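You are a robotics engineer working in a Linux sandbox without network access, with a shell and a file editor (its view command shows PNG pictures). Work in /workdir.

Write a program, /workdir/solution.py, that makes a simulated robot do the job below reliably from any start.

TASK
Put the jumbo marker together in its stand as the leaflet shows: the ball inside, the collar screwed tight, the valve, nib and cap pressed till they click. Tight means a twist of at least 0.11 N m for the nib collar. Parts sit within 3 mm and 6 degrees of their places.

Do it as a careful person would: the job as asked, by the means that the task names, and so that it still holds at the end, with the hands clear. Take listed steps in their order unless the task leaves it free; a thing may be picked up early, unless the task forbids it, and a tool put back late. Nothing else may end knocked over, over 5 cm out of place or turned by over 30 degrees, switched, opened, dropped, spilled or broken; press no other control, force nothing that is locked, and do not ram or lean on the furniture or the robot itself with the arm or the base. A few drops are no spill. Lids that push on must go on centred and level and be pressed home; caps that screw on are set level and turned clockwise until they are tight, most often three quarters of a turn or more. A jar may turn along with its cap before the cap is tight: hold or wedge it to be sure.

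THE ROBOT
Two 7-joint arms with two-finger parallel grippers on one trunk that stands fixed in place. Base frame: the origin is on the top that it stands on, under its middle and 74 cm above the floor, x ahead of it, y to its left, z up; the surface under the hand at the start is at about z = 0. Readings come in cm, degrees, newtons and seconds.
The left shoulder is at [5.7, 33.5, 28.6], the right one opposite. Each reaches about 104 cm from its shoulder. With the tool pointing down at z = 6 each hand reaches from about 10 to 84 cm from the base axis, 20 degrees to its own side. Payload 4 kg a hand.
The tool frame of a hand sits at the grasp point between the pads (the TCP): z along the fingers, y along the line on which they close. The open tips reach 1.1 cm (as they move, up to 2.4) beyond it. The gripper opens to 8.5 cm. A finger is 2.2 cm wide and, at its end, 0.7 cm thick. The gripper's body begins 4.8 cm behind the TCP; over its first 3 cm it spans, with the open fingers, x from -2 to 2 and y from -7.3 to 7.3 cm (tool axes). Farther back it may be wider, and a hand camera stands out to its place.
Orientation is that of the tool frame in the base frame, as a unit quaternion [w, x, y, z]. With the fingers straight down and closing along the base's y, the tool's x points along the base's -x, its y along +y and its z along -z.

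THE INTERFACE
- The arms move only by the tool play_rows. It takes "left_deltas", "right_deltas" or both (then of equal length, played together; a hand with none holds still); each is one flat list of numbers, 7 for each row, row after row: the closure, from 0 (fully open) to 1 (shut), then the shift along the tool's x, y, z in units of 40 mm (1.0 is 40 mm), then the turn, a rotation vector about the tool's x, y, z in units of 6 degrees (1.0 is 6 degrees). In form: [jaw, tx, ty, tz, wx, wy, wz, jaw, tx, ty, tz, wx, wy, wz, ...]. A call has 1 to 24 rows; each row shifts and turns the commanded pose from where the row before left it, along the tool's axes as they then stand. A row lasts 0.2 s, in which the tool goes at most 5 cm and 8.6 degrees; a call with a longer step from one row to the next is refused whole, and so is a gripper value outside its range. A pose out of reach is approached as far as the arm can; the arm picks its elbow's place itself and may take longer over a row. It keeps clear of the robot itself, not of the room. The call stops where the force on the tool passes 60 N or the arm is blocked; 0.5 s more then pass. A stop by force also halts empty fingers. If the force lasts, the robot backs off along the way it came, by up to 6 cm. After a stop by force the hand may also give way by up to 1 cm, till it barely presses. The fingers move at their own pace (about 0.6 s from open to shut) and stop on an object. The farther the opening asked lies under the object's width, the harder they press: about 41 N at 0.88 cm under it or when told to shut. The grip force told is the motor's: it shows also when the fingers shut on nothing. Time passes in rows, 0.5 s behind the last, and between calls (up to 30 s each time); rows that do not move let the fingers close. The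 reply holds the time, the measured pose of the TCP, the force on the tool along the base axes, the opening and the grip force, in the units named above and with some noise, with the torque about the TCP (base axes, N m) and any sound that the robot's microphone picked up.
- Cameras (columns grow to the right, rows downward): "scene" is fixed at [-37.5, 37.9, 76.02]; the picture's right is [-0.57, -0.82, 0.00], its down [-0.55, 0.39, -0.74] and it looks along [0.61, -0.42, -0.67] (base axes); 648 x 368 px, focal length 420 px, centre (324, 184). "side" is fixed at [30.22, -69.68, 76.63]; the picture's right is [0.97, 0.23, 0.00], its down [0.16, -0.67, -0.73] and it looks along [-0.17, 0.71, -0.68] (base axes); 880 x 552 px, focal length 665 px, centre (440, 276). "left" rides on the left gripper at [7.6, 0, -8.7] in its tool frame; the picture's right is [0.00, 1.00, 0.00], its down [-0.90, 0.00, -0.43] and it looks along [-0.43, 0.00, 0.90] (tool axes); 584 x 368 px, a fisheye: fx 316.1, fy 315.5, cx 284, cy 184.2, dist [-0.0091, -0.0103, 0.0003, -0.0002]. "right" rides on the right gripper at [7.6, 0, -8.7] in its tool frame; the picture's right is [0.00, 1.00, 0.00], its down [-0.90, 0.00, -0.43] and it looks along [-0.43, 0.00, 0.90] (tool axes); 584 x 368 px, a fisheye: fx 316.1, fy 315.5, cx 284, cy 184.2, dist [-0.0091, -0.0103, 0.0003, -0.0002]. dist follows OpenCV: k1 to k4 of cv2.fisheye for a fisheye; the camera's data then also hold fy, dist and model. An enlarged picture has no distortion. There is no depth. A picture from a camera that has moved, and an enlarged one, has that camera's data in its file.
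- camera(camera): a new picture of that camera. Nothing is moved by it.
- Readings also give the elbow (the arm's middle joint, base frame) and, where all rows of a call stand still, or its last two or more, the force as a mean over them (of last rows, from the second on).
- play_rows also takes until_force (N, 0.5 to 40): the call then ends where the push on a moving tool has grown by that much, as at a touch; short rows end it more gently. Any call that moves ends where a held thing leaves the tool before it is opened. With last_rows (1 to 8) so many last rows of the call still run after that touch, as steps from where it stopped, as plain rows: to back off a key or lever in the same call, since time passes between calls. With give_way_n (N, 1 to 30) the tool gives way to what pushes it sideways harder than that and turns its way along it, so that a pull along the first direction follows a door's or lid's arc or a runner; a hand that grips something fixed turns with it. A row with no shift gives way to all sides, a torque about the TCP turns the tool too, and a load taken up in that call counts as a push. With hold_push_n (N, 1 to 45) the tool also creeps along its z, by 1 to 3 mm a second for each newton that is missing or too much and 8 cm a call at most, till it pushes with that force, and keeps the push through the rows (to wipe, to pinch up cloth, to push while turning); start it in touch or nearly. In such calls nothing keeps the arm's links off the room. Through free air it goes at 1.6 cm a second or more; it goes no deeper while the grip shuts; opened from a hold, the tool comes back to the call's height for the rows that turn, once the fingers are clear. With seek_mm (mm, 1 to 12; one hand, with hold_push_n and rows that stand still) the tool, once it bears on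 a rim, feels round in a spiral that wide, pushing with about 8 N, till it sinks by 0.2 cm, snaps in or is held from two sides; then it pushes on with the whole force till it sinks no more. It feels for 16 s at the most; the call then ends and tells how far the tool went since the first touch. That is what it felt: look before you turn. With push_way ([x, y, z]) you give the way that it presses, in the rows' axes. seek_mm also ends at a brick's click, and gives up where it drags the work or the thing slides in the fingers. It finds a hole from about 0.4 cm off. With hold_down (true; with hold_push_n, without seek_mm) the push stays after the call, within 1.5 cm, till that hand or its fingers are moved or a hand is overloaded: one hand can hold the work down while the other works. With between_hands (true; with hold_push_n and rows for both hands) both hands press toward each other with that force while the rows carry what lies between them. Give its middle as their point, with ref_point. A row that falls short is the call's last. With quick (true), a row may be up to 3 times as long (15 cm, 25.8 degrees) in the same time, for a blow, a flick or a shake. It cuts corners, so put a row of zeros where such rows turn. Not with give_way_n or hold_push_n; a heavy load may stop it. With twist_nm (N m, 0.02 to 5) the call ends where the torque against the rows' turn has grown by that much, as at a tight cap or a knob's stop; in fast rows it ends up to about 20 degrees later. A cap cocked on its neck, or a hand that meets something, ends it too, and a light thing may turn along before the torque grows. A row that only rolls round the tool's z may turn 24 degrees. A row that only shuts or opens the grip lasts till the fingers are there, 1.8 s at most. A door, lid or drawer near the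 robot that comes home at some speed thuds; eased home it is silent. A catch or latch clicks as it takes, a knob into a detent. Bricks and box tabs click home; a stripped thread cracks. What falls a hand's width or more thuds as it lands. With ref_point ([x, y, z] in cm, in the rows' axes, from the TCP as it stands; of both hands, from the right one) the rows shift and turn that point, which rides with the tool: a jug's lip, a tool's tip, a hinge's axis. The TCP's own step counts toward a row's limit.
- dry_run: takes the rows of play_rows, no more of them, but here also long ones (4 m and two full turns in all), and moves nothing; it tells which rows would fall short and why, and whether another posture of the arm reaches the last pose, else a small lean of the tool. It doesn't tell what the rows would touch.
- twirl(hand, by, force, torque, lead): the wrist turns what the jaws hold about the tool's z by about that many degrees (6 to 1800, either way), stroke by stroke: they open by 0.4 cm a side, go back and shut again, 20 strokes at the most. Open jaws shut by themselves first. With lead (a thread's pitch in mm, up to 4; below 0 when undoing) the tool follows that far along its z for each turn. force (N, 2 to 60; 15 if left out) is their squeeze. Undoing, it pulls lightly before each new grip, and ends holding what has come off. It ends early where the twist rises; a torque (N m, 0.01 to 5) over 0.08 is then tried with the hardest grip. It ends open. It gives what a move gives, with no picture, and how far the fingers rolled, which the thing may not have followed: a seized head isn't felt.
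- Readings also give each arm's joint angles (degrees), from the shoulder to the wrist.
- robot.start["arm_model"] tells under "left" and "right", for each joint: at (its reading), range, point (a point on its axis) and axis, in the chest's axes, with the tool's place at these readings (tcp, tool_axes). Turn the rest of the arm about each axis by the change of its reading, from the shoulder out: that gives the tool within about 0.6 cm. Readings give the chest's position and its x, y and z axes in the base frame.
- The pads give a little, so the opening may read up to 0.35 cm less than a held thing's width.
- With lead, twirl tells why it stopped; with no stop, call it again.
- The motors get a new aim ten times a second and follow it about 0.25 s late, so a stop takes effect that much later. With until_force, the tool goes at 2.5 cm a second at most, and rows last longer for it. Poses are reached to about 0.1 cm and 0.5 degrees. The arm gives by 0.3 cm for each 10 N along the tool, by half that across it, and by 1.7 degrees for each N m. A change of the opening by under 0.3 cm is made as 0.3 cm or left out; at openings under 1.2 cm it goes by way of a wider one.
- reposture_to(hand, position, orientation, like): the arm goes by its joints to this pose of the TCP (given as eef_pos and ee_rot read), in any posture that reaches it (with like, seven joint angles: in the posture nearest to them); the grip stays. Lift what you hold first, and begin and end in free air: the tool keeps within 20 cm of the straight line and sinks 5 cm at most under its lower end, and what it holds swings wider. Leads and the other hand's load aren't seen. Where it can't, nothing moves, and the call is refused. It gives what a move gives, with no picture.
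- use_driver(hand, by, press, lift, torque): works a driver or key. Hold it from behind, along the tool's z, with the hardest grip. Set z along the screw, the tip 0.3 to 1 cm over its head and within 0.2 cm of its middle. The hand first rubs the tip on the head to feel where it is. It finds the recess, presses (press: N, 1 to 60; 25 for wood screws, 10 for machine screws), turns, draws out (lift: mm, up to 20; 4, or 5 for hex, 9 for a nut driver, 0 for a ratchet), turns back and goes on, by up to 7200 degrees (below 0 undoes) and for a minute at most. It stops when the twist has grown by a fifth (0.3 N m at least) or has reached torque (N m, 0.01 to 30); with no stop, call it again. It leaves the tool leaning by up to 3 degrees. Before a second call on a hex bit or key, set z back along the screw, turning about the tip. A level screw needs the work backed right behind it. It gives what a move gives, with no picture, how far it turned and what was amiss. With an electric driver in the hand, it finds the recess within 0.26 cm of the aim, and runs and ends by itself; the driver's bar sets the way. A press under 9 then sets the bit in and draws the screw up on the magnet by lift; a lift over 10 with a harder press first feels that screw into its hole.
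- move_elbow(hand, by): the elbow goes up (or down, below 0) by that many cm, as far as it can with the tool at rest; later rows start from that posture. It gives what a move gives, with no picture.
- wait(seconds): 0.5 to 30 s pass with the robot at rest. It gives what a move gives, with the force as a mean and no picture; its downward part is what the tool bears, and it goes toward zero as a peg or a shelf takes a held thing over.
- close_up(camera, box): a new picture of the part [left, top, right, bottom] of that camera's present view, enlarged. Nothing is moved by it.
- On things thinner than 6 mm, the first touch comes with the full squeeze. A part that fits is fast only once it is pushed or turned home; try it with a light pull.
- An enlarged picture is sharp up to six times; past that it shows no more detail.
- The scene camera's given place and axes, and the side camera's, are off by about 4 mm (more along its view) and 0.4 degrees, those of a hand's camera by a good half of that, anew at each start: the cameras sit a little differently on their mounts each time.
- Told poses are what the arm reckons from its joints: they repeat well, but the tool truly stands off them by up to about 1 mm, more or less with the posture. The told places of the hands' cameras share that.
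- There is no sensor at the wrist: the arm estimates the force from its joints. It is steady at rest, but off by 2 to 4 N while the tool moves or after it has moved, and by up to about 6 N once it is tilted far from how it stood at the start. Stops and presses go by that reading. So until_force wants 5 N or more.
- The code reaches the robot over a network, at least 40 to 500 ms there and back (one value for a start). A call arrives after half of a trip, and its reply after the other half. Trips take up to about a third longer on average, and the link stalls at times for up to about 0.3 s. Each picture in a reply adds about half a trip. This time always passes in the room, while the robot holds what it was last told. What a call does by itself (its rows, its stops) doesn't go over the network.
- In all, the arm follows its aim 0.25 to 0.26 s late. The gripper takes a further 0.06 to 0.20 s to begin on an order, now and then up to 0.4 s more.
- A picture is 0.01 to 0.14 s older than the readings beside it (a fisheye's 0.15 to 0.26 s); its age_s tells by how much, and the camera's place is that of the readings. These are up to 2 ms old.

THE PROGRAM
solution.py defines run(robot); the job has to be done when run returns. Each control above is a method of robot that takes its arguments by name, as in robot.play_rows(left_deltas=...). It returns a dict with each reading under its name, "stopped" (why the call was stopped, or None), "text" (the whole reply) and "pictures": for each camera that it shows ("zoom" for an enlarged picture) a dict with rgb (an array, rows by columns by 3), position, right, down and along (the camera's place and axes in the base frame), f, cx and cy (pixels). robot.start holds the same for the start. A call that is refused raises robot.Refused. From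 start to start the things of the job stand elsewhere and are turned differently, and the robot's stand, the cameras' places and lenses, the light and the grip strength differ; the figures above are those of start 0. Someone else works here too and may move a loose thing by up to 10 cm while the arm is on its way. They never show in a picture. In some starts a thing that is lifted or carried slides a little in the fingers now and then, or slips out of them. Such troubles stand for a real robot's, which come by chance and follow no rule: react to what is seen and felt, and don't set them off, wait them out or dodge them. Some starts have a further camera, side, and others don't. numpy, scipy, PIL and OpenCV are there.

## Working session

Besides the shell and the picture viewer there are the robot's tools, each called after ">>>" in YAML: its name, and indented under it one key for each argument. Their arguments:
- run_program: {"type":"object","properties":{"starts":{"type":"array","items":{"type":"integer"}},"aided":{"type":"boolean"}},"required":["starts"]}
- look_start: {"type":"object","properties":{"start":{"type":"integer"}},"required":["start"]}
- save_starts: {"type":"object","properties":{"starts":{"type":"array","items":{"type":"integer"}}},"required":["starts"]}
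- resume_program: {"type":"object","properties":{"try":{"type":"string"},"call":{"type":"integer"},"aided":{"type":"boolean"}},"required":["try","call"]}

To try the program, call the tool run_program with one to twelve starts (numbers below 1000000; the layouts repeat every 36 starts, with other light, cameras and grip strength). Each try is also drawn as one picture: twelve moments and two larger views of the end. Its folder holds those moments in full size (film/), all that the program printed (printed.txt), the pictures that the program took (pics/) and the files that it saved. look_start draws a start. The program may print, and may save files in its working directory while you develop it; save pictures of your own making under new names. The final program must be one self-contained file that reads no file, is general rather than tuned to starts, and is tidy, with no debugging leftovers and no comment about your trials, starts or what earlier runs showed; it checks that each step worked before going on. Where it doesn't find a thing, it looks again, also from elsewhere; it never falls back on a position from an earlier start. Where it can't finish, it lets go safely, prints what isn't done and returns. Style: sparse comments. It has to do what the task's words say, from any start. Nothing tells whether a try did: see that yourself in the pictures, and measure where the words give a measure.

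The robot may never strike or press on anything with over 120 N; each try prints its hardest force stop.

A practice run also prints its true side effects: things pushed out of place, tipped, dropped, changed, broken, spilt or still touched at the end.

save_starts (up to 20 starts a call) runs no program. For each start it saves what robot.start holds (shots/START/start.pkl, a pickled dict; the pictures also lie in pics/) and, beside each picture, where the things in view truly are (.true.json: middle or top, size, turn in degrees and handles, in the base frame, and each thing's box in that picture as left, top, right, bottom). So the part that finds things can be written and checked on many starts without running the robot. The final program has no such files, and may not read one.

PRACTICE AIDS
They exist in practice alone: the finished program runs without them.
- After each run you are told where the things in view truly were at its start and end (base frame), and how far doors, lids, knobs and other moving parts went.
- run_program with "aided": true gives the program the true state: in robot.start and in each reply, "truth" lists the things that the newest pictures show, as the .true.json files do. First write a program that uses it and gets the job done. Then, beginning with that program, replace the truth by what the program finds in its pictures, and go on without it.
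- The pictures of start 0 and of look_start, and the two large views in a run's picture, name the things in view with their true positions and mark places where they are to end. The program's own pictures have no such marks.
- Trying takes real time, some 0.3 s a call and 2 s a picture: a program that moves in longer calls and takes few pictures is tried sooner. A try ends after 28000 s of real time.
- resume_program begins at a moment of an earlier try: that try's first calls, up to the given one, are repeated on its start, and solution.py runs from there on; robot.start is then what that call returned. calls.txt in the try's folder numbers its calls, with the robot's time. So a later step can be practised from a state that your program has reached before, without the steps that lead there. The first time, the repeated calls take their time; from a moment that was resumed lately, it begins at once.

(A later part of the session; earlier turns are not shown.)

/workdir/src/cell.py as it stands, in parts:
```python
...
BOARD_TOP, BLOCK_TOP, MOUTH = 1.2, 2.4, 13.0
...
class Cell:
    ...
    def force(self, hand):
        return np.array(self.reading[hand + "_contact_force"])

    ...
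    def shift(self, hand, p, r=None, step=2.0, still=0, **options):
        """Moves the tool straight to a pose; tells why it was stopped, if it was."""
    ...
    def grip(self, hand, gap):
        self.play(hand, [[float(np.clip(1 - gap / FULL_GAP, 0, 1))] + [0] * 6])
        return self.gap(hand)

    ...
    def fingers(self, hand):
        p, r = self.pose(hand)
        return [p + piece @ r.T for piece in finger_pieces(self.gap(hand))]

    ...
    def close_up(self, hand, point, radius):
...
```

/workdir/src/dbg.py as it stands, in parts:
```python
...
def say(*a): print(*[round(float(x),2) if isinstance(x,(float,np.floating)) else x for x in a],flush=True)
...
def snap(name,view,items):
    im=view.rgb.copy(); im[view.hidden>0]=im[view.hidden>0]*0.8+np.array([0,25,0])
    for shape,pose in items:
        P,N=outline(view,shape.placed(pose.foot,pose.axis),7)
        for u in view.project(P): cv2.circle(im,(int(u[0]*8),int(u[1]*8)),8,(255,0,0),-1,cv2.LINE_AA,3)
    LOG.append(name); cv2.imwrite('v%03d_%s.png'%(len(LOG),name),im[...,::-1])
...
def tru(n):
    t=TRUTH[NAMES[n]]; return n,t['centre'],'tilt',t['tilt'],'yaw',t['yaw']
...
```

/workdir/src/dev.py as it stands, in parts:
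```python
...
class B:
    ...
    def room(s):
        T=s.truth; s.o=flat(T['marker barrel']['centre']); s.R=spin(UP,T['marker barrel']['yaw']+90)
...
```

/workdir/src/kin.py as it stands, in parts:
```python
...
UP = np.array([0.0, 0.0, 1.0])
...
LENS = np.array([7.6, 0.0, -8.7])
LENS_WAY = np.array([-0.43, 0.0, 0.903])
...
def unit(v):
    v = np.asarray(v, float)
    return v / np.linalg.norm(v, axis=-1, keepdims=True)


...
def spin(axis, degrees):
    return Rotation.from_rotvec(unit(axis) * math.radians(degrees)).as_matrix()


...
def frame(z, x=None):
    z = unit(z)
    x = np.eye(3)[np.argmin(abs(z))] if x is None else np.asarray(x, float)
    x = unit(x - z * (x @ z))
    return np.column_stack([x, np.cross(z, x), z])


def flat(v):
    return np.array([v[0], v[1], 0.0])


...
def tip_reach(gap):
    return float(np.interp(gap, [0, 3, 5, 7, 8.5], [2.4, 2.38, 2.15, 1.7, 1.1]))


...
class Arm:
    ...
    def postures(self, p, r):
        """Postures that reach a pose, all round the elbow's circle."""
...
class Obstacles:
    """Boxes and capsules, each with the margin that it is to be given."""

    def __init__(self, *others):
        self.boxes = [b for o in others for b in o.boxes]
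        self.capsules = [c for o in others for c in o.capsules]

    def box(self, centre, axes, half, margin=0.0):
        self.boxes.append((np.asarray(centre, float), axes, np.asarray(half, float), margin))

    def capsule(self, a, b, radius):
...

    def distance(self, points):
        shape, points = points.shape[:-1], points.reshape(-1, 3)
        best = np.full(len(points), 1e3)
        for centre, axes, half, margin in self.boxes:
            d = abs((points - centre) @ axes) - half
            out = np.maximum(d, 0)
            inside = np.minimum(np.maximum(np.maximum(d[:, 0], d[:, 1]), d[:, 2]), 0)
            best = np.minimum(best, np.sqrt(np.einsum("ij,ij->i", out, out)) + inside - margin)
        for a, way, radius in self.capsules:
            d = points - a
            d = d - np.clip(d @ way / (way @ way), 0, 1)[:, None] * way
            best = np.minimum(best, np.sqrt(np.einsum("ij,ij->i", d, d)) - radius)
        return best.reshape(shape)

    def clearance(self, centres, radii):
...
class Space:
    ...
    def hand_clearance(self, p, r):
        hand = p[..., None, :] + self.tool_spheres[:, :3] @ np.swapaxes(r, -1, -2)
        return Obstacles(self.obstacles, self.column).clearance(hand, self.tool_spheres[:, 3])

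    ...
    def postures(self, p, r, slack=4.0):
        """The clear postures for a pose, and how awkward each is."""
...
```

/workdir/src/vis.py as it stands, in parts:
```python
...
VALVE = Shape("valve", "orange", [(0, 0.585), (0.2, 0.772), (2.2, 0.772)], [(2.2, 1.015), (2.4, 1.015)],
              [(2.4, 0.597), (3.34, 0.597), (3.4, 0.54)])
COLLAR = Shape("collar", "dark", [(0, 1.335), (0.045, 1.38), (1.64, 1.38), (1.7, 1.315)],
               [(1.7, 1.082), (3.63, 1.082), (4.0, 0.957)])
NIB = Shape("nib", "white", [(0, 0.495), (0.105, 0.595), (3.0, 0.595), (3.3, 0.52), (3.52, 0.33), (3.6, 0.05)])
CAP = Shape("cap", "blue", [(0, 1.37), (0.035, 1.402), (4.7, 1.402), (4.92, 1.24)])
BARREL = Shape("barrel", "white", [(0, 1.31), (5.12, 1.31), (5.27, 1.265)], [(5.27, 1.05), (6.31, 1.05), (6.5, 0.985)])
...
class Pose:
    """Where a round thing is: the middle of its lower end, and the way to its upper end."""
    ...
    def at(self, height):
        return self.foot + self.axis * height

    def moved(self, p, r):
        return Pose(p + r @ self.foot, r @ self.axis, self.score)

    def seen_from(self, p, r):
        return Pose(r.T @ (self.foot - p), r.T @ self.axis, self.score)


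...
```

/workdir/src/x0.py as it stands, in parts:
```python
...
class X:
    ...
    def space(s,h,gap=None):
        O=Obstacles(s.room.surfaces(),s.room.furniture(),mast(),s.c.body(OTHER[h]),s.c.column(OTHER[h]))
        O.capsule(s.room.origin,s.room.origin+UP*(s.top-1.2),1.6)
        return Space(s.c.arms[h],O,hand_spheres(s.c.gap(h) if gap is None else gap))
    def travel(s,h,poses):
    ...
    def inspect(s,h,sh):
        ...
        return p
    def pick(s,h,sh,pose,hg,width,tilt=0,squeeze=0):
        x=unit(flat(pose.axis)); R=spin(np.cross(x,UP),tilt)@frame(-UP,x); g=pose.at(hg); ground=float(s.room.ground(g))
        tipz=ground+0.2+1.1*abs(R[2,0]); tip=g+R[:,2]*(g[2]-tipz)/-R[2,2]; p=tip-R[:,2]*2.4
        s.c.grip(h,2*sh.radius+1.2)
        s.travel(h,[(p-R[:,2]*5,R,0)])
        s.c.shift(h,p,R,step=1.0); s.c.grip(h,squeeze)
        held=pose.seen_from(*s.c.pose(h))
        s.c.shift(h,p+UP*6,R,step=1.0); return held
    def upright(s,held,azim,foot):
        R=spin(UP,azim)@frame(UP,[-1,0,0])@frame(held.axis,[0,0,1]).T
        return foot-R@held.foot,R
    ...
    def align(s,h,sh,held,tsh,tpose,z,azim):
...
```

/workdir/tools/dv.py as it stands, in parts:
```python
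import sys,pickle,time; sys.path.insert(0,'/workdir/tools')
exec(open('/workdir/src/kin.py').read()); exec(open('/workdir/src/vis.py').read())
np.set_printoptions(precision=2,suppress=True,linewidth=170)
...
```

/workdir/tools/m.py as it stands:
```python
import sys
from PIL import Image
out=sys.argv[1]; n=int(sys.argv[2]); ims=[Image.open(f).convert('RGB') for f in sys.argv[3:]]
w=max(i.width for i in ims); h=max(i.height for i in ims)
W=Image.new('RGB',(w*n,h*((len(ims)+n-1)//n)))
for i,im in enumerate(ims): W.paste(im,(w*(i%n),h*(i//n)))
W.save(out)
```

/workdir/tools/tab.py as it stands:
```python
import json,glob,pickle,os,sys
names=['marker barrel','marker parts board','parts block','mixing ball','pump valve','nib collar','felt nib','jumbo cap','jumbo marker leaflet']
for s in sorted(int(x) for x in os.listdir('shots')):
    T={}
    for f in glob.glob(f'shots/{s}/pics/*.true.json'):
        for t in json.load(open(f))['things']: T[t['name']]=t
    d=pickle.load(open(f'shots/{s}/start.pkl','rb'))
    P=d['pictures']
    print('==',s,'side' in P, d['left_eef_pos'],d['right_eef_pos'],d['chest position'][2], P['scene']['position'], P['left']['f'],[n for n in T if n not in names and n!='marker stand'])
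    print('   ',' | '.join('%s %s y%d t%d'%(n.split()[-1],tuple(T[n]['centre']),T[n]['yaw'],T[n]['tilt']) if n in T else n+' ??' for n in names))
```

```bash
cd /workdir; head -3 runs/010_start2/calls.txt; tail -3 runs/010_start2/calls.txt; head -8 runs/010_start2/printed.txt | cut -c1-600; python tools/m.py /tmp/a.png 3 runs/010_start2/v00*.png; python tools/tab.py 2>/dev/null | head -76 | cut -c1-420 | grep -v '^==' | sed 's/board[^|]*| block[^|]*| //' | cut -c1-300
```

```text
1 2.6 s reposture_to
2 5.3 s reposture_to
3 6.3 s play_rows
72 122.1 s play_rows
73 123.8 s play_rows
74 124.1 s close_up
['stopped', 'text', 'time_s', 'left_eef_pos', 'left_ee_rot', 'left_contact_force', 'left_mean force', 'left_moment', 'left_finger_gap', 'left_grip_force', 'left_joint angles', 'left_elbow', 'right_eef_pos', 'right_ee_rot', 'right_contact_force', 'right_mean force', 'right_moment', 'right_finger_gap', 'right_grip_force', 'right_joint angles', 'right_elbow', "right joints allow a turn about the tool's z of", 'chest position', 'chest axes', 'truth', 'pictures', 'arm_model']
#1 wait r t 89.2 [19.45, -1.33, 14.72] F [-1.6, 1.3, -4.7] M [0.65, 0.58, -0.1] gap 3.96 0.0 {'seconds': 0.5} 
{'left': array([-0.1 ,  0.17,  0.18]), 'right': array([ 0.2 , -0.12,  0.26])}
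#2 play_r r t 90.9 [20.92, -3.93, 19.23] F [-2.5, 3.2, -3.5] M [0.44, 0.37, -0.31] gap 3.96 0.1  
#3 play_r r t 92.3 [20.96, -3.93, 19.23] F [-2.2, 3.4, -3.9] M [0.45, 0.42, -0.27] gap 0.0 23.1  
travel right [18.8  -0.1  20.73] [-0. -0. -1.] [ 0.5  -0.87  0.  ] [  68.   13.   -0.  112.    0.   55. -129.] cost 1.28 1
#6 play_r r t 99.9 [18.8, -0.09, 17.12] F [0.4, 0.2, -0.4] M [0.08, -0.02, -0.1] gap 0.0 23.6  
#7 play_r r t 101.3 [18.79, -0.08, 16.95] F [1.4, 0.8, 0.4] M [-0.08, 0.17, -0.11] gap 0.0 23.4  
    barrel (17.8, 4.3, 7.4) y-78 t0 | ball (21.6, 20.5, 2.9) y-78 t0 | valve (3.1, 21.9, 1.0) y-25 t83 | collar (14.3, -11.6, 2.5) y82 t99 | nib (15.7, 15.6, 1.8) y-98 t90 | cap (28.8, -26.9, 1.4) y89 t90 | leaflet (50.3, 15.7, 13.3) y-77 t0
    barrel (20.0, 1.5, 7.4) y-94 t0 | ball (28.2, 16.0, 2.9) y-94 t0 | valve (24.8, 21.1, 2.1) y124 t83 | collar (9.1, -12.4, 1.3) y134 t99 | nib (16.1, 25.8, 1.8) y-143 t90 | cap (22.8, -20.7, 2.6) y-106 t90 | leaflet (50.9, 4.1, 13.3) y-86 t0
    barrel (18.8, -0.2, 7.4) y-98 t0 | ball (28.0, 13.7, 2.9) y-98 t0 | valve (19.3, -7.7, 2.1) y-150 t83 | collar (13.6, -17.3, 2.5) y-109 t99 | nib (24.8, -3.6, 1.8) y-178 t90 | cap (20.8, -12.7, 2.6) y63 t90 | leaflet (50.2, -2.4, 13.3) y-107 t0
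    barrel (15.4, 1.1, 7.4) y-85 t0 | ball (21.2, 16.7, 2.9) y-85 t0 | valve (22.8, -9.2, 2.1) y-24 t83 | collar (15.8, -6.8, 2.5) y158 t99 | nib (22.5, -5.2, 1.8) y146 t90 | cap (28.4, -21.3, 2.6) y152 t91 | leaflet (48.6, 9.2, 13.3) y-85 t0
    barrel (21.0, 7.5, 7.4) y-94 t0 | ball (29.2, 22.0, 2.9) y-94 t0 | valve (14.5, -2.7, 2.1) y-6 t83 | collar (22.2, 14.9, 2.5) y-71 t99 | nib (18.9, -2.2, 1.8) y132 t90 | cap (23.5, -13.6, 2.6) y-49 t90 | leaflet (52.1, -4.8, 13.3) y-89 t0
    barrel (18.5, -0.2, 7.4) y-88 t0 | ball (25.1, 15.0, 2.9) y-88 t0 | valve (24.2, 6.4, 2.2) y-102 t83 | collar (22.9, -27.3, 1.3) y-70 t99 | nib (6.0, -13.4, 0.6) y-156 t90 | cap (20.6, 6.2, 2.6) y-82 t90 | leaflet (51.1, -5.0, 13.3) y-79 t0
    barrel (16.9, -1.0, 7.4) y-121 t0 | ball (30.8, 8.1, 2.9) y-121 t0 | valve (25.8, 23.8, 0.9) y114 t83 | collar (11.1, -8.4, 2.5) y-164 t99 | nib (18.9, 16.3, 1.8) y164 t90 | cap (11.8, -24.4, 2.6) y137 t91 | leaflet (46.7, -15.6, 13.3) y-118 t0
    barrel (31.4, -16.7, 7.4) y-35 t0 | board (33.7, -13.5, 0.6) y-35 t0 | parts block ?? | ball (23.3, -2.2, 2.9) y-35 t0 | valve (28.9, -8.2, 2.1) y-58 t83 | collar (50.1, -28.7, 2.5) y-127 t99 | nib (13.3, -12.2, 1.8) y-175 t90 | cap (57.7, -24.6, 2.0) y-85 t74 | leaflet (54.0, 5.5, 13.3) y-39 t0
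    barrel (18.2, -1.9, 7.4) y-97 t0 | ball (27.2, 12.2, 2.9) y-97 t0 | valve (10.9, 18.3, 0.9) y174 t83 | collar (21.6, -9.2, 2.5) y123 t99 | nib (23.2, 22.6, 1.4) y77 t60 | cap (14.2, -14.4, 2.6) y-47 t90 | leaflet (50.6, -3.0, 13.3) y-94 t0
    barrel (22.8, 0.4, 7.4) y-103 t0 | ball (33.1, 13.4, 2.9) y-103 t0 | valve (23.0, 25.7, 1.6) y68 t47 | collar (13.2, -20.1, 2.5) y127 t99 | nib (14.6, 19.4, 0.6) y169 t90 | cap (25.6, -12.4, 2.6) y43 t90 | leaflet (53.4, -9.4, 13.3) y-112 t0
    barrel (18.8, -3.2, 7.4) y-100 t0 | ball (28.5, 10.3, 2.9) y-100 t0 | valve (21.5, 19.1, 2.1) y69 t83 | collar (15.3, -24.2, 2.5) y47 t99 | nib (10.7, 14.2, 0.6) y-14 t90 | cap (17.4, -11.7, 2.6) y-63 t90 | leaflet (51.7, -3.4, 13.3) y-91 t0
    barrel (21.1, 4.8, 7.4) y-91 t0 | ball (28.4, 19.7, 2.9) y-91 t0 | valve (21.3, 24.5, 2.1) y102 t83 | collar (26.8, -15.5, 2.5) y87 t99 | nib (14.5, 22.4, 1.8) y130 t90 | cap (24.8, -4.6, 2.6) y-26 t90 | leaflet (53.4, 12.9, 13.3) y-88 t0
    barrel (24.9, -18.9, 7.4) y-43 t0 | board (27.6, -16.0, 0.6) y-43 t0 | parts block ?? | ball (18.8, -3.4, 2.9) y-43 t0 | valve (29.9, -15.2, 2.1) y-127 t83 | collar (33.2, -34.0, 2.5) y137 t99 | nib (17.5, -13.6, 1.8) y-131 t90 | cap (30.4, -24.0, 2.6) y86 t90 | leaflet (41.1, 8.3, 13.3) y-50 t0
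    barrel (21.0, 9.8, 7.4) y-88 t0 | ball (27.6, 25.1, 2.9) y-88 t0 | valve (25.0, 34.7, 1.6) y105 t47 | collar (9.3, 25.6, 1.3) y145 t99 | nib (24.3, -0.1, 1.8) y160 t90 | cap (22.2, -12.9, 2.6) y138 t90 | leaflet (53.0, 5.0, 13.3) y-92 t0
    barrel (22.1, 7.1, 7.4) y-103 t0 | ball (32.6, 20.0, 2.9) y-103 t0 | valve (7.2, -6.8, 0.9) y135 t83 | collar (17.9, -4.2, 2.5) y137 t99 | nib (19.3, 28.4, 1.8) y116 t90 | cap (26.2, -17.0, 2.6) y149 t91 | leaflet (52.5, -3.9, 13.3) y-93 t0
    barrel (27.5, -15.3, 7.4) y-36 t0 | board (29.9, -12.0, 0.6) y-36 t0 | parts block ?? | ball (19.5, -0.7, 2.9) y-36 t0 | valve (22.1, -8.2, 2.1) y164 t83 | collar (42.4, -26.6, 2.5) y-69 t99 | nib (32.2, -20.1, 1.8) y-83 t90 | cap (48.8, -22.0, 2.6) y8 t90 | leaflet (42.0, 13.5, 13.3) y-27 t0
    barrel (15.5, 1.6, 7.4) y-90 t0 | ball (22.7, 16.6, 2.9) y-90 t0 | valve (9.2, -8.5, 2.1) y-54 t83 | collar (16.4, -20.7, 2.5) y-124 t99 | nib (15.1, 25.1, 1.8) y-151 t90 | cap (9.5, -15.5, 2.6) y13 t90 | leaflet (49.7, 5.5, 13.3) y-86 t0
    barrel (19.6, 0.7, 7.4) y-95 t0 | ball (28.0, 15.1, 2.9) y-95 t0 | valve (26.9, 24.9, 1.6) y98 t45 | collar (12.4, -14.6, 2.5) y-58 t99 | nib (16.8, -11.0, 1.8) y-125 t90 | cap (18.7, -19.5, 2.6) y-178 t90 | leaflet (51.2, 0.4, 13.3) y-90 t0
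    barrel (18.6, 1.1, 7.4) y-88 t0 | ball (25.2, 16.4, 2.9) y-88 t0 | valve (17.2, 19.8, 2.1) y54 t83 | collar (18.2, -20.4, 2.5) y172 t99 | nib (24.1, -5.9, 1.8) y129 t90 | cap (24.8, -12.3, 2.6) y76 t90 | leaflet (49.8, 8.9, 13.3) y-83 t0
    barrel (17.4, 4.3, 7.4) y-90 t0 | ball (24.6, 19.3, 2.9) y-90 t0 | valve (21.0, -13.1, 2.1) y156 t83 | collar (18.2, -4.8, 2.5) y-158 t99 | nib (26.7, 28.0, 1.8) y-147 t90 | cap (9.9, -16.5, 2.6) y-25 t89 | leaflet (49.2, 6.5, 13.3) y-100 t0
    barrel (18.4, -2.1, 7.4) y-97 t0 | marker parts ball (27.3, 12.0, 2.9) y-97 t0 | valve (23.6, 5.8, 2.1) y54 t83 | collar (13.8, -22.0, 2.5) y53 t99 | nib (25.0, 25.7, 0.6) y48 t90 | cap (22.7, -15.0, 2.6) y143 t90 | leaflet (49.4, 2.2, 13.3) y-101 t0
    barrel (14.6, 0.8, 7.4) y-93 t0 | ball (22.7, 15.4, 2.9) y-93 t0 | valve (12.6, 23.4, 2.2) y-124 t83 | collar (25.2, -22.3, 2.5) y16 t99 | nib (20.8, 4.0, 1.8) y-104 t90 | cap (15.3, -14.4, 2.6) y-132 t90 | leaflet (49.2, 5.0, 13.3) y-96 t0
    barrel (20.2, 6.9, 7.4) y-91 t0 | ball (27.7, 21.8, 2.9) y-91 t0 | valve (12.8, 20.5, 2.1) y-134 t83 | collar (18.1, -13.4, 2.5) y-141 t99 | nib (24.2, -2.7, 1.8) y-69 t90 | cap (29.3, -16.4, 2.6) y140 t91 | leaflet (51.0, 2.7, 13.3) y-94 t0
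    barrel (15.7, 3.0, 7.4) y-82 t0 | ball (20.8, 18.9, 2.9) y-82 t0 | valve (15.2, 11.8, 2.2) y-136 t83 | collar (14.7, -13.7, 2.5) y-69 t99 | nib (11.2, 22.9, 1.8) y120 t90 | cap (15.3, -7.3, 2.6) y-79 t90 | leaflet (48.2, 7.5, 13.3) y-89 t0
    barrel (21.6, 3.4, 7.4) y-100 t0 | ball (31.4, 16.8, 2.9) y-100 t0 | valve (31.4, 28.7, 0.9) y74 t83 | collar (13.0, 17.6, 1.3) y-128 t99 | nib (25.3, 21.8, 1.8) y-103 t90 | cap (20.9, -17.1, 2.6) y91 t90 | leaflet (50.1, -9.6, 13.3) y-101 t0
    barrel (19.1, 5.8, 7.4) y-95 t0 | ball (27.5, 20.2, 2.9) y-95 t0 | valve (19.5, 15.6, 2.1) y67 t83 | collar (13.2, -3.6, 2.5) y-78 t99 | nib (11.4, 27.2, 0.6) y-99 t90 | cap (23.1, 13.2, 2.6) y74 t90 | leaflet (49.6, 8.1, 13.3) y-96 t0
    barrel (15.7, -0.8, 7.4) y-82 t0 | ball (20.6, 15.1, 2.9) y-82 t0 | valve (21.9, -17.5, 2.1) y-151 t83 | collar (24.2, -23.3, 2.5) y-32 t99 | nib (23.3, 23.4, 1.8) y149 t90 | cap (19.8, -8.3, 2.6) y33 t90 | leaflet (47.0, 4.0, 13.3) y-92 t0
    barrel (18.5, -6.8, 7.4) y-81 t0 | board (22.4, -6.2, 0.6) y-81 t0 | parts block ?? | ball (23.1, 9.2, 2.9) y-81 t0 | valve (16.3, -15.2, 2.1) y169 t83 | collar (30.7, -37.6, 1.3) y-144 t99 | nib (21.6, -13.4, 1.8) y111 t90 | cap (22.1, -19.7, 2.6) y158 t90 | leaflet (47.5, 4.3, 13.3) y-85 t0
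    barrel (21.1, -0.6, 7.4) y-104 t0 | ball (31.8, 12.1, 2.9) y-104 t0 | valve (27.1, 19.5, 2.2) y64 t83 | collar (19.8, -33.7, 1.3) y63 t99 | nib (23.5, 9.8, 1.8) y114 t90 | cap (9.6, -27.0, 1.4) y30 t90 | leaflet (52.0, -6.5, 13.3) y-99 t0
    barrel (22.6, 1.3, 7.4) y-104 t0 | ball (33.1, 14.2, 2.9) y-104 t0 | valve (27.5, 23.2, 2.1) y131 t83 | collar (19.6, -15.3, 2.5) y143 t99 | nib (21.4, 24.4, 1.8) y-150 t90 | cap (31.1, 9.3, 2.6) y53 t90 | leaflet (52.9, -9.4, 13.3) y-101 t0
    barrel (20.1, 6.8, 7.4) y-104 t0 | ball (30.8, 19.5, 2.9) y-104 t0 | valve (5.9, -5.3, 1.0) y148 t83 | collar (18.1, -10.4, 2.5) y67 t99 | nib (24.3, -2.8, 1.8) y133 t90 | cap (14.7, -15.3, 2.6) y-9 t90 | leaflet (54.2, 2.6, 13.3) y-106 t0
    barrel (18.5, -13.5, 7.4) y-80 t0 | marker parts board ?? | parts block ?? | ball (23.1, 2.5, 2.9) y-80 t0 | valve (24.0, -6.6, 2.1) y-25 t83 | collar (20.3, -34.9, 2.5) y95 t99 | nib (26.9, -21.9, 1.8) y-103 t90 | cap (26.1, -35.1, 2.6) y-133 t89 | leaflet (47.4, 3.4, 13.3) y-85 t0
    barrel (19.9, 4.1, 7.4) y-89 t0 | board (23.9, 4.1, 0.6) y-89 t0 | parts block ?? | ball (26.9, 19.2, 2.9) y-89 t0 | valve (12.9, 31.5, 1.0) y92 t83 | collar (13.2, -9.5, 2.5) y-79 t99 | nib (20.1, -4.2, 1.8) y149 t90 | cap (20.3, -17.2, 2.6) y78 t90 | leaflet (52.2, 2.4, 13.3) y-90 t0
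    barrel (17.7, -4.1, 7.4) y-99 t0 | ball (27.1, 9.6, 2.9) y-99 t0 | valve (14.7, 21.4, 1.6) y84 t47 | collar (8.3, -19.8, 2.5) y-30 t99 | nib (24.3, 1.5, 1.8) y-138 t90 | cap (20.7, -12.0, 2.6) y117 t90 | leaflet (49.7, -12.5, 13.3) y-102 t0
    barrel (18.4, 3.8, 7.4) y-84 t0 | board (22.4, 4.2, 0.6) y-84 t0 | parts block ?? | ball (23.9, 19.5, 2.9) y-84 t0 | valve (5.3, 21.8, 0.9) y-145 t83 | collar (19.5, -7.6, 2.5) y-113 t99 | nib (18.1, 13.6, 1.8) y-92 t90 | cap (27.4, -19.1, 2.6) y178 t90 | leaflet (49.7, 14.0, 13.3) y-91 t0
    barrel (18.8, -0.3, 7.4) y-99 t0 | ball (28.2, 13.4, 2.9) y-99 t0 | valve (19.4, -9.4, 2.1) y-135 t83 | collar (18.7, 7.3, 2.5) y-172 t99 | nib (25.4, 18.3, 1.8) y91 t90 | cap (13.1, -20.9, 2.6) y-15 t90 | leaflet (50.5, -6.8, 13.3) y-103 t0
    barrel (17.8, 4.3, 7.4) y-78 t0 | board (21.7, 5.2, 0.6) y-78 t0 | parts block ?? | ball (21.6, 20.5, 2.9) y-78 t0 | valve (3.1, 21.9, 1.0) y-25 t83 | collar (14.3, -11.6, 2.5) y82 t99 | nib (15.7, 15.6, 1.8) y-98 t90 | cap (28.8, -26.9, 1.4) y89 t90 | leaflet (50.3, 15.7, 13.3) y-77 t0
    barrel (20.0, 1.5, 7.4) y-94 t0 | ball (28.2, 16.0, 2.9) y-94 t0 | valve (24.9, 21.1, 2.1) y124 t83 | collar (9.0, -12.4, 1.3) y134 t99 | nib (16.2, 25.7, 1.8) y-143 t90 | cap (22.8, -20.7, 2.6) y-106 t90 | leaflet (50.9, 4.1, 13.3) y-86 t0
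```

View /tmp/a.png

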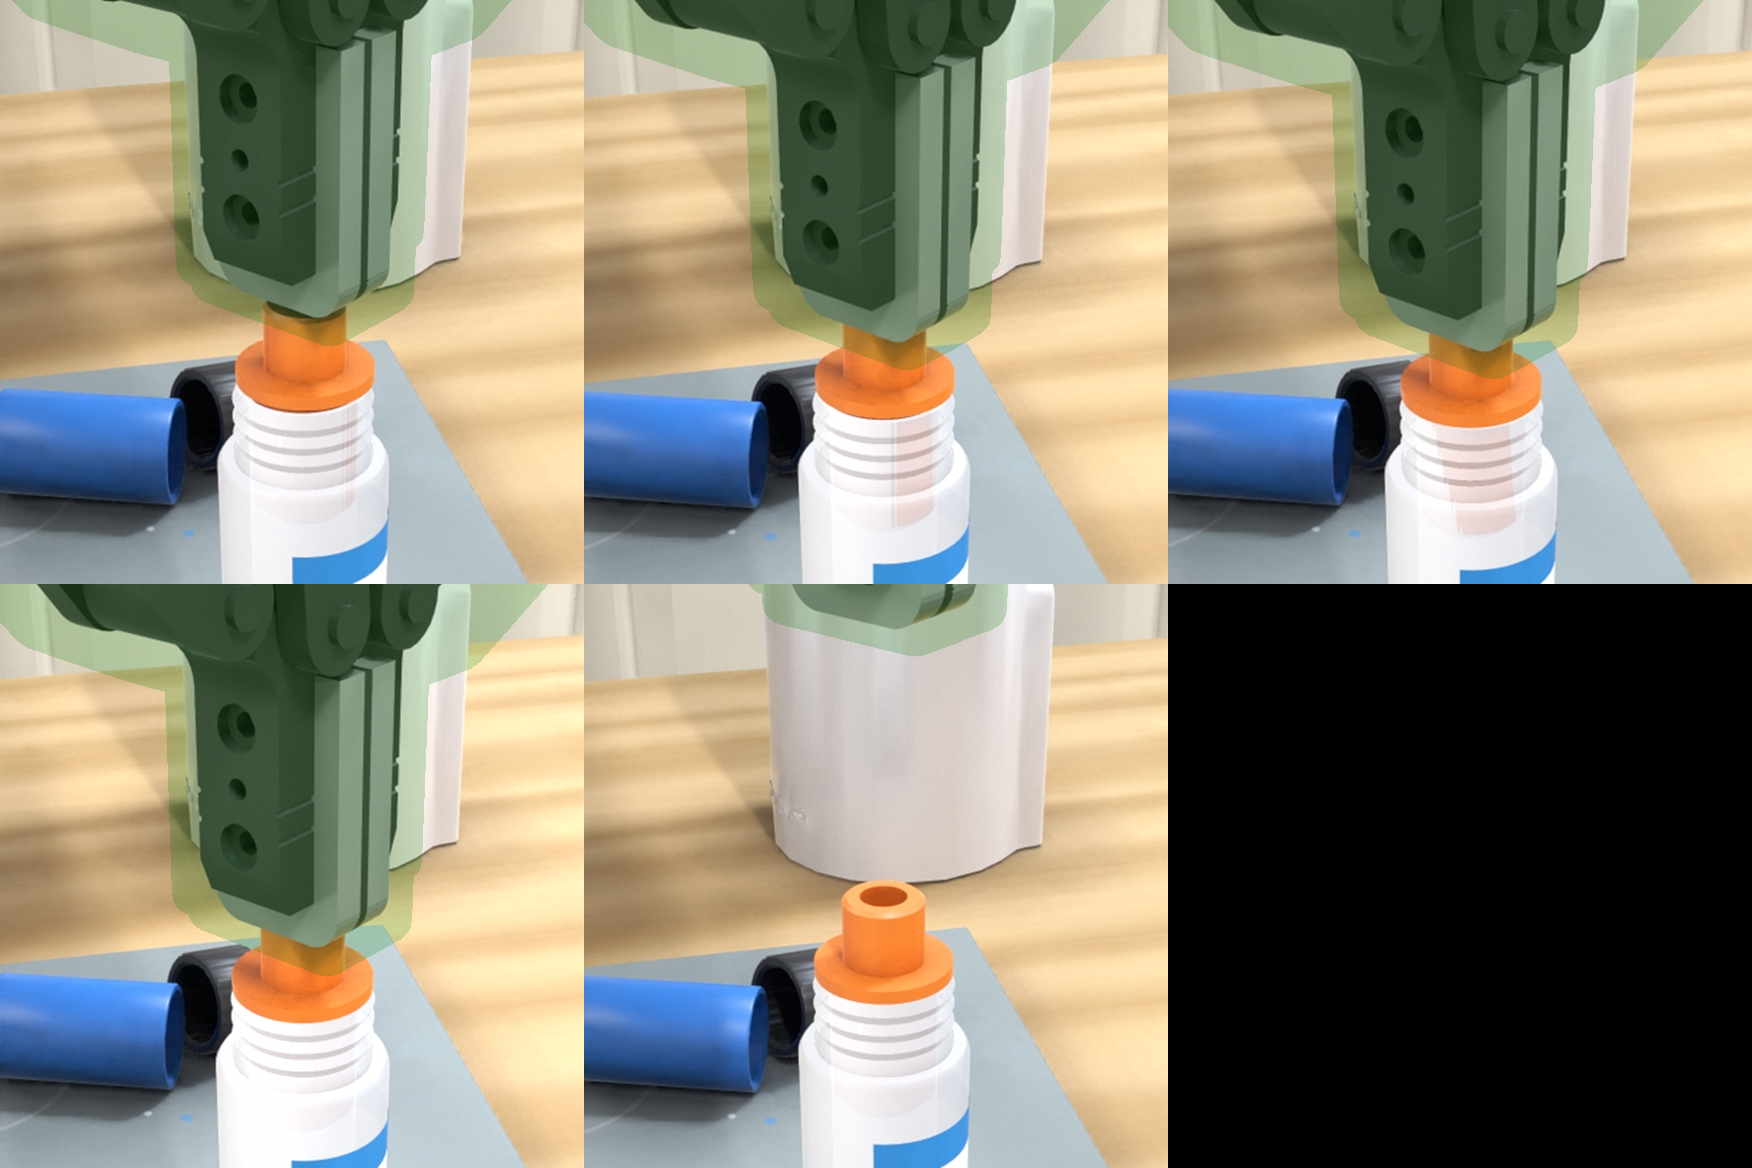

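```bash
cd /workdir
cat > src/x1.py <<'EOF'
START=2
def steps(x,c):
    h='right'; x.top=14.2
    pose=x.inspect(h,COLLAR); held=x.pick(h,COLLAR,pose,2.9,1.0); say('held',held.foot,held.axis)
    bar=Pose(x.room.origin+UP*6.5,UP)
    held=x.align(h,COLLAR,held,BARREL,bar,14.7,-60)
    f0=c.force(h)[2]
    for i in range(20):
        c.shift(h,c.aim[h][0]-UP*(0.5 if i<2 else 0.2),still=2); say('    foot',held.moved(*c.pose(h)).foot,tru('collar'))
        if i%4==0: snap('push',c.close_up('left',flat(bar.foot)+UP*13,4),[])
        if c.force(h)[2]>f0+10: break
    c.grip(h,4); snap('push',c.close_up('left',flat(bar.foot)+UP*13,4),[]); say(tru('collar'),tru('barrel'))
EOF
cat src/kin.py src/vis.py src/cell.py src/dbg.py src/x0.py src/x1.py > solution.py
```

```text
(no output)
```

>>> resume_program:
  try: "010_start2"
  call: 74
  aided: true

```text
start 2: the program crashed; ended at 132 s after 5 calls; force stops 0; side effects: none; picture: runs/011_start2/film.png
truly, at the start (base frame, cm): mixing ball middle [28.0, 13.7, 2.9], turned -98.0 degrees; pump valve middle [19.3, -7.7, 2.1], turned -150.0 degrees; nib collar middle [13.6, -17.3, 2.5], turned -109.0 degrees; felt nib middle [24.8, -3.6, 1.8], turned -178.0 degrees; jumbo cap middle [20.8, -12.7, 2.6], turned 63.0 degrees; jumbo marker leaflet middle [50.2, -2.4, 13.3], turned -107.0 degrees; gift box middle [42.1, -67.6, 36.6], turned -98.0 degrees; marker barrel middle [18.8, -0.2, 7.4], turned -98.0 degrees; parts block middle [22.9, 14.4, 1.8], turned -98.0 degrees; marker stand middle [18.8, -0.2, 3.2], turned -98.0 degrees; marker parts board middle [22.8, -0.7, 0.6], turned -98.0 degrees; window handle middle [69.9, 1.3, 68.7], turned to 0.0 degrees (shut 0.0, open 90.0)
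truly, at the end (base frame, cm): mixing ball middle [28.0, 13.7, 2.9], turned -98.0 degrees; pump valve middle [18.8, -0.1, 12.5], turned -51.0 degrees; nib collar middle [13.6, -17.6, 2.5], turned -93.0 degrees; felt nib middle [24.8, -3.6, 1.8], turned -178.0 degrees; jumbo cap middle [18.6, -17.2, 2.6], turned 62.0 degrees; parts block middle [22.9, 14.4, 1.8], turned -98.0 degrees; marker barrel middle [18.8, -0.1, 7.4], turned -98.0 degrees; marker stand middle [18.8, -0.1, 3.2], turned -98.0 degrees; marker parts board middle [22.8, -0.7, 0.6], turned -98.0 degrees; jumbo marker leaflet middle [50.2, -2.4, 13.3], turned -107.0 degrees
truly, parts that move: window handle turns from 0 (shut) to 90 (open) degrees: 0 at the start, 0 to 0 on the way, 0 at the end
['stopped', 'text', 'time_s', 'left_eef_pos', 'left_ee_rot', 'left_contact_force', 'left_moment', 'left_finger_gap', 'left_grip_force', 'left_joint angles', 'left_elbow', 'right_eef_pos', 'right_ee_rot', 'right_contact_force', 'right_moment', 'right_finger_gap', 'right_grip_force', 'right_joint angles', 'right_elbow', 'chest position', 'chest axes', '5.12 times; it has an f, cx and cy of its own', 'truth', 'pictures', 'arm_model']
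#1 wait r t 126.0 [18.78, -0.1, 20.73] F [0.5, 1.1, -2.4] M [-0.03, 0.12, -0.16] gap 0.0 23.4 {'seconds': 0.5} 
{'left': array([-0.1 ,  0.17,  0.18]), 'right': array([ 0.2 , -0.12,  0.26])}
#2 play_r r t 127.6 [18.78, -0.1, 20.73] F [0.5, 1.1, -2.4] M [-0.03, 0.08, -0.15] gap 8.52 0.0  
travel right [ 10.23 -11.77  17.12] [ 0.05 -0.08 -1.  ] [ 0.5  -0.86  0.1 ] [  82.    3.   -1.  133.    4.   48. -146.] cost 1.63 1
found [ 13.67 -17.58   2.51] [-0.95 -0.26 -0.16] [np.float64(0.9702602230483272), np.float64(0.582089552238806)] ('collar', [13.6, -17.6, 2.5], 'tilt', 99, 'yaw', -93.0)
#5 play_r r t 131.6 [10.24, -11.75, 17.15] F [-0.5, 2.3, -0.3] M [-0.14, -0.04, -0.15] gap 3.96 0.2  
Traceback (most recent call last):
  File "solution.py", line 803, in run
    steps(x,c)
    ~~~~~^^^^^
  File "solution.py", line 807, in steps
    pose=x.inspect(h,COLLAR); held=x.pick(h,COLLAR,pose,2.9,1.0); say('held',held.foot,held.axis)
                                   ~~~~~~^^^^^^^^^^^^^^^^^^^^^^^
  File "solution.py", line 764, in pick
    s.travel(h,[(p-R[:,2]*5,R,0)])
    ~~~~~~~~^^^^^^^^^^^^^^^^^^^^^^
  File "solution.py", line 747, in travel
    raise Trouble('no way %d'%len(opts))
<run_path>.Trouble: no way 0
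```

```bash
cd /workdir; cat > src/plan.py <<'EOF'


# ---------------------------------------------------------------- grips and viewpoints

class Part:
    """How a part is held and where it goes. Heights on the part count from its lower end."""

    def __init__(self, shape, rest, width, piece, lowest, entry, placed, seat):
        self.shape, self.name, self.rest = shape, shape.name, rest
        self.width, self.piece, self.lowest = width, piece, lowest
        self.entry, self.placed, self.seat = entry, placed, seat

    def spheres(self, pose):
        found = []
        for profile in self.shape.profiles:
            (low, _), (high, _), radius = profile[0], profile[-1], max(r for _, r in profile)
            inset = min(0.6 * radius, (high - low) / 2)
            found += [(*pose.at(h), radius) for h in np.linspace(low + inset, high - inset, int((high - low) / radius) + 1)]
        return np.array(found)

    def obstacle(self, pose):
        found = Obstacles()
        for profile in self.shape.profiles:
            found.cylinder(pose.at(profile[0][0]), pose.at(profile[-1][0]), max(r for _, r in profile))
        return found


PARTS = (Part(VALVE, 6.6, 1.19, (2.4, 3.35), 2.53, MOUTH, 10.95, 10.8),
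         Part(COLLAR, -8.6, 2.16, (1.7, 3.65), 1.85, 14.2, 12.3, 11.9),
         Part(NIB, 0.0, 1.19, (0.1, 3.0), 1.6, 15.9, 14.5, 14.2),
         Part(CAP, 0.0, 2.8, (0.0, 4.7), 1.6, 17.8, 13.8, 13.6))


def grips(part, pose):
    """Tool poses with the pads on the part's sides: cost, pitch toward its lower end, place, axes."""
    found, along = [], np.arange(*part.piece, 0.05)
    down = frame(pose.axis, -UP + [1e-3, 0, 0])[:, 0]
    for roll in range(-180, 180, 20) if abs(pose.axis[2]) > 0.6 else (0, -6, 6, -12, 12, -20, 20, -30, 30):
        inward = spin(pose.axis, roll) @ down
        for pitch in (0, -10, 10, -20, 20, 30, 40, 50, 60, 75, 90):
            c, s = math.cos(math.radians(pitch)), math.sin(math.radians(pitch))
            z, x = c * inward - s * pose.axis, c * pose.axis + s * inward
            if z[2] > -0.45:
                continue
            for depth in (0.0, 0.15, 0.3, 0.45, 0.6, 0.8, 1.0, 1.25, 1.6):
                for higher in (0.0, 0.5, 1.0):
                    h = part.lowest + higher + 1.1 * c + max(depth * s, 0) + max(-s, 0) * 0.8
                    inside = np.minimum(1.1 - abs((along - h) * c), depth + (along - h) * s)
                    hold = np.clip((inside - 0.1) / 0.4, 0, 1).sum() * 0.05
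                    if hold > 0.35:
                        cost = 1.2 / hold + abs(roll) * 0.04 * (1 - abs(pose.axis[2])) + 2.5 * (1 + z[2]) + 0.3 * higher
                        p = pose.at(h) + z * (depth - tip_reach(part.width))
                        found += [(cost - 0.3 * min(depth, 1) + 0.3 * (k < 0), pitch, p, frame(z, k * x)) for k in (1, -1)]
    return found


def upright(held, azimuth, foot):
    """The tool pose, coming from that azimuth, at which a held part stands on foot."""
    across = [0, 0, 1] if abs(held.axis[2]) < 0.9 else [1, 0, 0]
    r = spin(UP, azimuth) @ frame(UP, [-1, 0, 0]) @ frame(held.axis, across).T
    return foot - r @ held.foot, r


def viewpoint(target, way, distance, back, lift=12.0):
    """The tool pose whose camera looks along way at a target, seen lift degrees off the middle, away from the fingers."""
    r = frame(way, back) @ frame(spin([0, 1, 0], lift) @ unit(LENS_WAY), [1, 0, 0]).T
    return target - unit(way) * distance - r @ LENS, r
EOF
python - <<'EOF'
s=open('/workdir/src/kin.py').read()
s=s.replace('''    """Boxes and capsules, each with the margin that it is to be given."""
''','''    """Boxes, capsules and cylinders to keep clear of."""
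''').replace('''        self.capsules = [c for o in others for c in o.capsules]
''','''        self.capsules = [c for o in others for c in o.capsules]
        self.cylinders = [c for o in others for c in o.cylinders]
''').replace('''    def distance(self, points):
''','''    def cylinder(self, a, b, radius):
        self.cylinders.append(((a + b) / 2, unit(b - a), np.linalg.norm(b - a) / 2, radius))

    def distance(self, points):
''').replace('''        return best.reshape(shape)
''','''        for middle, axis, half, radius in self.cylinders:
            d = points - middle
            along = d @ axis
            side, end = np.sqrt(abs(np.einsum("ij,ij->i", d, d) - along ** 2)) - radius, abs(along) - half
            best = np.minimum(best, np.hypot(np.maximum(side, 0), np.maximum(end, 0)) + np.minimum(np.maximum(side, end), 0))
        return best.reshape(shape)
''')
open('/workdir/src/kin.py','w').write(s)
s=open('/workdir/src/x0.py').read()
a=s.index('    def pick('); b=s.index('    def upright(')
s=s[:a]+'''    def pick(s,h,part,pose,squeeze,others=()):
        gap=2*part.shape.radius+0.9
        S=s.space(h,gap); S.obstacles=Obstacles(S.obstacles,*others)
        G=sorted(grips(part,pose),key=lambda g:g[0]); P=np.array([g[2] for g in G]); Rs=np.array([g[3] for g in G])
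        cl=S.hand_clearance(P+Rs[:,:,2]*(tip_reach(part.width)-tip_reach(gap)),Rs)
        for g,ok in zip(G,cl>0.12):
            if ok and len(S.postures(g[2],g[3])[0]) and len(S.postures(g[2]+UP*4,g[3])[0]): break
        say('grip',g[0],g[1],g[2],g[3][:,2],g[3][:,0]); p,R=g[2:]
        s.c.grip(h,gap)
        s.travel(h,[(p+UP*4,R,0)])
        s.c.shift(h,p,R,step=1.0); s.c.grip(h,squeeze)
        held=pose.seen_from(*s.c.pose(h))
        s.c.shift(h,p+UP*6,R,step=1.0); return held
'''+s[b:]
open('/workdir/src/x0.py','w').write(s)
s=open('/workdir/src/x1.py').read()
s=s.replace("pose=x.inspect(h,COLLAR); held=x.pick(h,COLLAR,pose,2.9,1.0)","cap=x.inspect(h,CAP); pose=x.inspect(h,COLLAR); held=x.pick(h,PARTS[1],pose,1.6,[PARTS[3].obstacle(cap)])")
open('/workdir/src/x1.py','w').write(s)
EOF
cat src/kin.py src/vis.py src/cell.py src/plan.py src/dbg.py src/x0.py src/x1.py > solution.py
```

```text
(no output)
```

>>> resume_program:
  try: "010_start2"
  call: 74
  aided: true

```text
start 2: the program crashed; ended at 177 s after 24 calls; force stops 0; side effects: mk collar is still touched; picture: runs/012_start2/film.png
truly, at the start (base frame, cm): mixing ball middle [28.0, 13.7, 2.9], turned -98.0 degrees; pump valve middle [19.3, -7.7, 2.1], turned -150.0 degrees; nib collar middle [13.6, -17.3, 2.5], turned -109.0 degrees; felt nib middle [24.8, -3.6, 1.8], turned -178.0 degrees; jumbo cap middle [20.8, -12.7, 2.6], turned 63.0 degrees; jumbo marker leaflet middle [50.2, -2.4, 13.3], turned -107.0 degrees; gift box middle [42.1, -67.6, 36.6], turned -98.0 degrees; marker barrel middle [18.8, -0.2, 7.4], turned -98.0 degrees; parts block middle [22.9, 14.4, 1.8], turned -98.0 degrees; marker stand middle [18.8, -0.2, 3.2], turned -98.0 degrees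; marker parts board middle [22.8, -0.7, 0.6], turned -98.0 degrees; window handle middle [69.9, 1.3, 68.7], turned to 0.0 degrees (shut 0.0, open 90.0)
truly, at the end (base frame, cm): pump valve middle [18.8, -0.1, 12.5], turned -51.0 degrees; nib collar middle [24.7, -10.5, 13.2], turned -82.0 degrees; felt nib middle [24.8, -3.6, 1.8], turned -178.0 degrees; jumbo cap middle [18.7, -17.0, 2.6], turned -119.0 degrees; parts block middle [22.9, 14.4, 1.8], turned -98.0 degrees; marker barrel middle [18.8, -0.1, 7.4], turned -98.0 degrees; marker parts board middle [22.8, -0.7, 0.6], turned -98.0 degrees; marker stand middle [18.8, -0.1, 3.2], turned -98.0 degrees; jumbo marker leaflet middle [50.2, -2.4, 13.3], turned -107.0 degrees
truly, parts that move: window handle turns from 0 (shut) to 90 (open) degrees: 0 at the start, 0 to 0 on the way, 0 at the end
.83, -17.52, 10.34] F [0.2, 3.0, -1.4] M [-0.48, 0.07, -0.29] gap 2.16 22.1  
held [-3.01  0.06  1.01] [0.94 0.   0.34]
#18 reposture_to REFUSED it found no way there; nothing moved {'hand': 'right', 'position': [2.6575499238180242, -8.836173135361129, 29.661333745249433], 'orientation': [0.6432242679038284, 0.19449879300257283, -0.583649860480668, -0.4558350590520905], 'like': [10.549043343829322, 59.20758248789872, -27.375700100255404, 133.21227235039476, -44.72332358581078, 81.34340730780002, -136.6786174954176]}
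#22 reposture_to REFUSED it found no way there; nothing moved {'hand': 'right', 'position': [19.40688691670455, -1.9819977763974919, 19.19025494717497], 'orientation': [0.669665991154365, -0.3288110557193503, -0.4712114713058302, -0.4705215183578357], 'like': [-16.990820585171647, 89.02649235465043, -26.38215523596997, 132.30909808026976, -64.21741419219822, 66.89736868433708, -158.73137223225277]}
#23 reposture_to REFUSED it found no way there; nothing moved {'hand': 'right', 'position': [19.406886916779612, -1.9819977764092869, 19.19025494714753], 'orientation': [0.669665991155392, -0.3288110557183451, -0.4712114713060043, -0.470521518356902], 'like': [-8.854245228700306, 85.38554734575918, -17.96798272980768, 132.52425409088636, -66.95058916744912, 77.78764211898608, -153.64940474697]}
#24 reposture_to REFUSED it found no way there; nothing moved {'hand': 'right', 'position': [19.406886916848414, -1.981997776412129, 19.19025494714539], 'orientation': [0.6696659911561127, -0.3288110557177639, -0.4712114713063241, -0.4705215183559621], 'like': [8.727826074215962, 82.00700515773102, 0.12294512031820186, 133.0184871422196, -69.3787488414112, 100.03243606705013, -144.9284940651298]}
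Traceback (most recent call last):
  File "solution.py", line 884, in run
    steps(x,c)
    ~~~~~^^^^^
  File "solution.py", line 890, in steps
    held=x.align(h,COLLAR,held,BARREL,bar,14.7,-60)
  File "solution.py", line 870, in align
    p,R=s.travel(h,[(*s.upright(held,a,foot+UP*2),0.02*abs(a-azim)) for a in range(azim-30,azim+31,10)])
        ~~~~~~~~^^^^^^^^^^^^^^^^^^^^^^^^^^^^^^^^^^^^^^^^^^^^^^^^^^^^^^^^^^^^^^^^^^^^^^^^^^^^^^^^^^^^^^^^
  File "solution.py", line 823, in travel
    raise Trouble('no way %d'%len(opts))
<run_path>.Trouble: no way 26
```

```bash
cd /workdir; sed -n 4,30p runs/012_start2/printed.txt | cut -c1-250; cat runs/012_start2/calls.txt | tail -24
```

```text
#2 play_r r t 127.6 [18.78, -0.1, 20.73] F [0.4, 1.0, -2.3] M [0.01, 0.09, -0.15] gap 8.52 0.0  
travel right [ 18.6  -10.46  17.22] [-0.  -0.1 -1. ] [-0.  -1.   0.1] [  63.    8.   -0.  126.    3.   50. -156.] cost 0.81 1
found [ 18.61 -17.19   2.6 ] [ 0.88 -0.48  0.  ] [np.float64(0.9838709677419355), np.float64(0.9193548387096774)] ('cap', [18.6, -17.2, 2.6], 'tilt', 90, 'yaw', 62.0)
#5 play_r r t 131.6 [18.65, -10.45, 17.2] F [0.2, 2.8, -2.1] M [-0.29, 0.11, 0.0] gap 8.52 0.0  
travel right [ 13.6  -10.86  17.12] [-0.  -0.1 -1. ] [-0.  -1.   0.1] [  72.    6.   -0.  130.    2.   50. -164.] cost 1.53 1
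found [ 13.7  -17.6    2.51] [-0.95 -0.26 -0.16] [np.float64(0.9660377358490566), np.float64(0.5580524344569289)] ('collar', [13.6, -17.6, 2.5], 'tilt', 99, 'yaw', -93.0)
grip 1.83 -20 [ 12.87 -17.4    4.33] [-0.13 -0.24 -0.96] [-0.96 -0.19  0.18]
#8 play_r r t 135.4 [13.63, -10.82, 17.1] F [1.6, 0.8, 0.7] M [0.18, 0.12, -0.09] gap 3.69 0.0  
travel right [ 12.87 -17.4    8.33] [-0.13 -0.24 -0.96] [-0.96 -0.19  0.18] [ 15.  47. -75. 138.  48.  56.  65.] cost 3.6 1
#12 play_r r t 151.9 [12.83, -17.49, 4.32] F [0.8, 0.3, -0.8] M [-0.01, 0.18, -0.02] gap 3.69 0.0  
#13 play_r r t 153.4 [12.84, -17.48, 4.35] F [0.4, 0.3, -0.8] M [-0.03, 0.15, 0.0] gap 2.16 22.8  
#14 play_r r t 155.4 [12.83, -17.52, 10.34] F [0.2, 3.0, -1.4] M [-0.48, 0.07, -0.29] gap 2.16 22.1  
held [-3.01  0.06  1.01] [0.94 0.   0.34]
#18 reposture_to REFUSED it found no way there; nothing moved {'hand': 'right', 'position': [2.6575499238180242, -8.836173135361129, 29.661333745249433], 'orientation': [0.6432242679038284, 0.19449879300257283, -0.583649860480668, -0.4558350590520905
#22 reposture_to REFUSED it found no way there; nothing moved {'hand': 'right', 'position': [19.40688691670455, -1.9819977763974919, 19.19025494717497], 'orientation': [0.669665991154365, -0.3288110557193503, -0.4712114713058302, -0.4705215183578357]
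#23 reposture_to REFUSED it found no way there; nothing moved {'hand': 'right', 'position': [19.406886916779612, -1.9819977764092869, 19.19025494714753], 'orientation': [0.669665991155392, -0.3288110557183451, -0.4712114713060043, -0.470521518356902]
#24 reposture_to REFUSED it found no way there; nothing moved {'hand': 'right', 'position': [19.406886916848414, -1.981997776412129, 19.19025494714539], 'orientation': [0.6696659911561127, -0.3288110557177639, -0.4712114713063241, -0.4705215183559621
Traceback (most recent call last):
  File "solution.py", line 884, in run
    steps(x,c)
    ~~~~~^^^^^
  File "solution.py", line 890, in steps
    held=x.align(h,COLLAR,held,BARREL,bar,14.7,-60)
71 120.5 s close_up
72 122.1 s play_rows
73 123.8 s play_rows
74 124.1 s close_up
75 126.0 s wait
76 127.6 s play_rows
77 130.0 s reposture_to
78 130.3 s close_up
79 131.6 s play_rows
80 133.2 s reposture_to
81 133.5 s close_up
82 135.4 s play_rows
83 140.3 s reposture_to
84 145.2 s reposture_to
85 150.1 s reposture_to
86 151.9 s play_rows
87 153.4 s play_rows
88 155.4 s play_rows
89 157.5 s reposture_to
90 161.1 s reposture_to
91 166.5 s reposture_to
92 169.3 s reposture_to
93 171.5 s reposture_to
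94 175.6 s reposture_to
```

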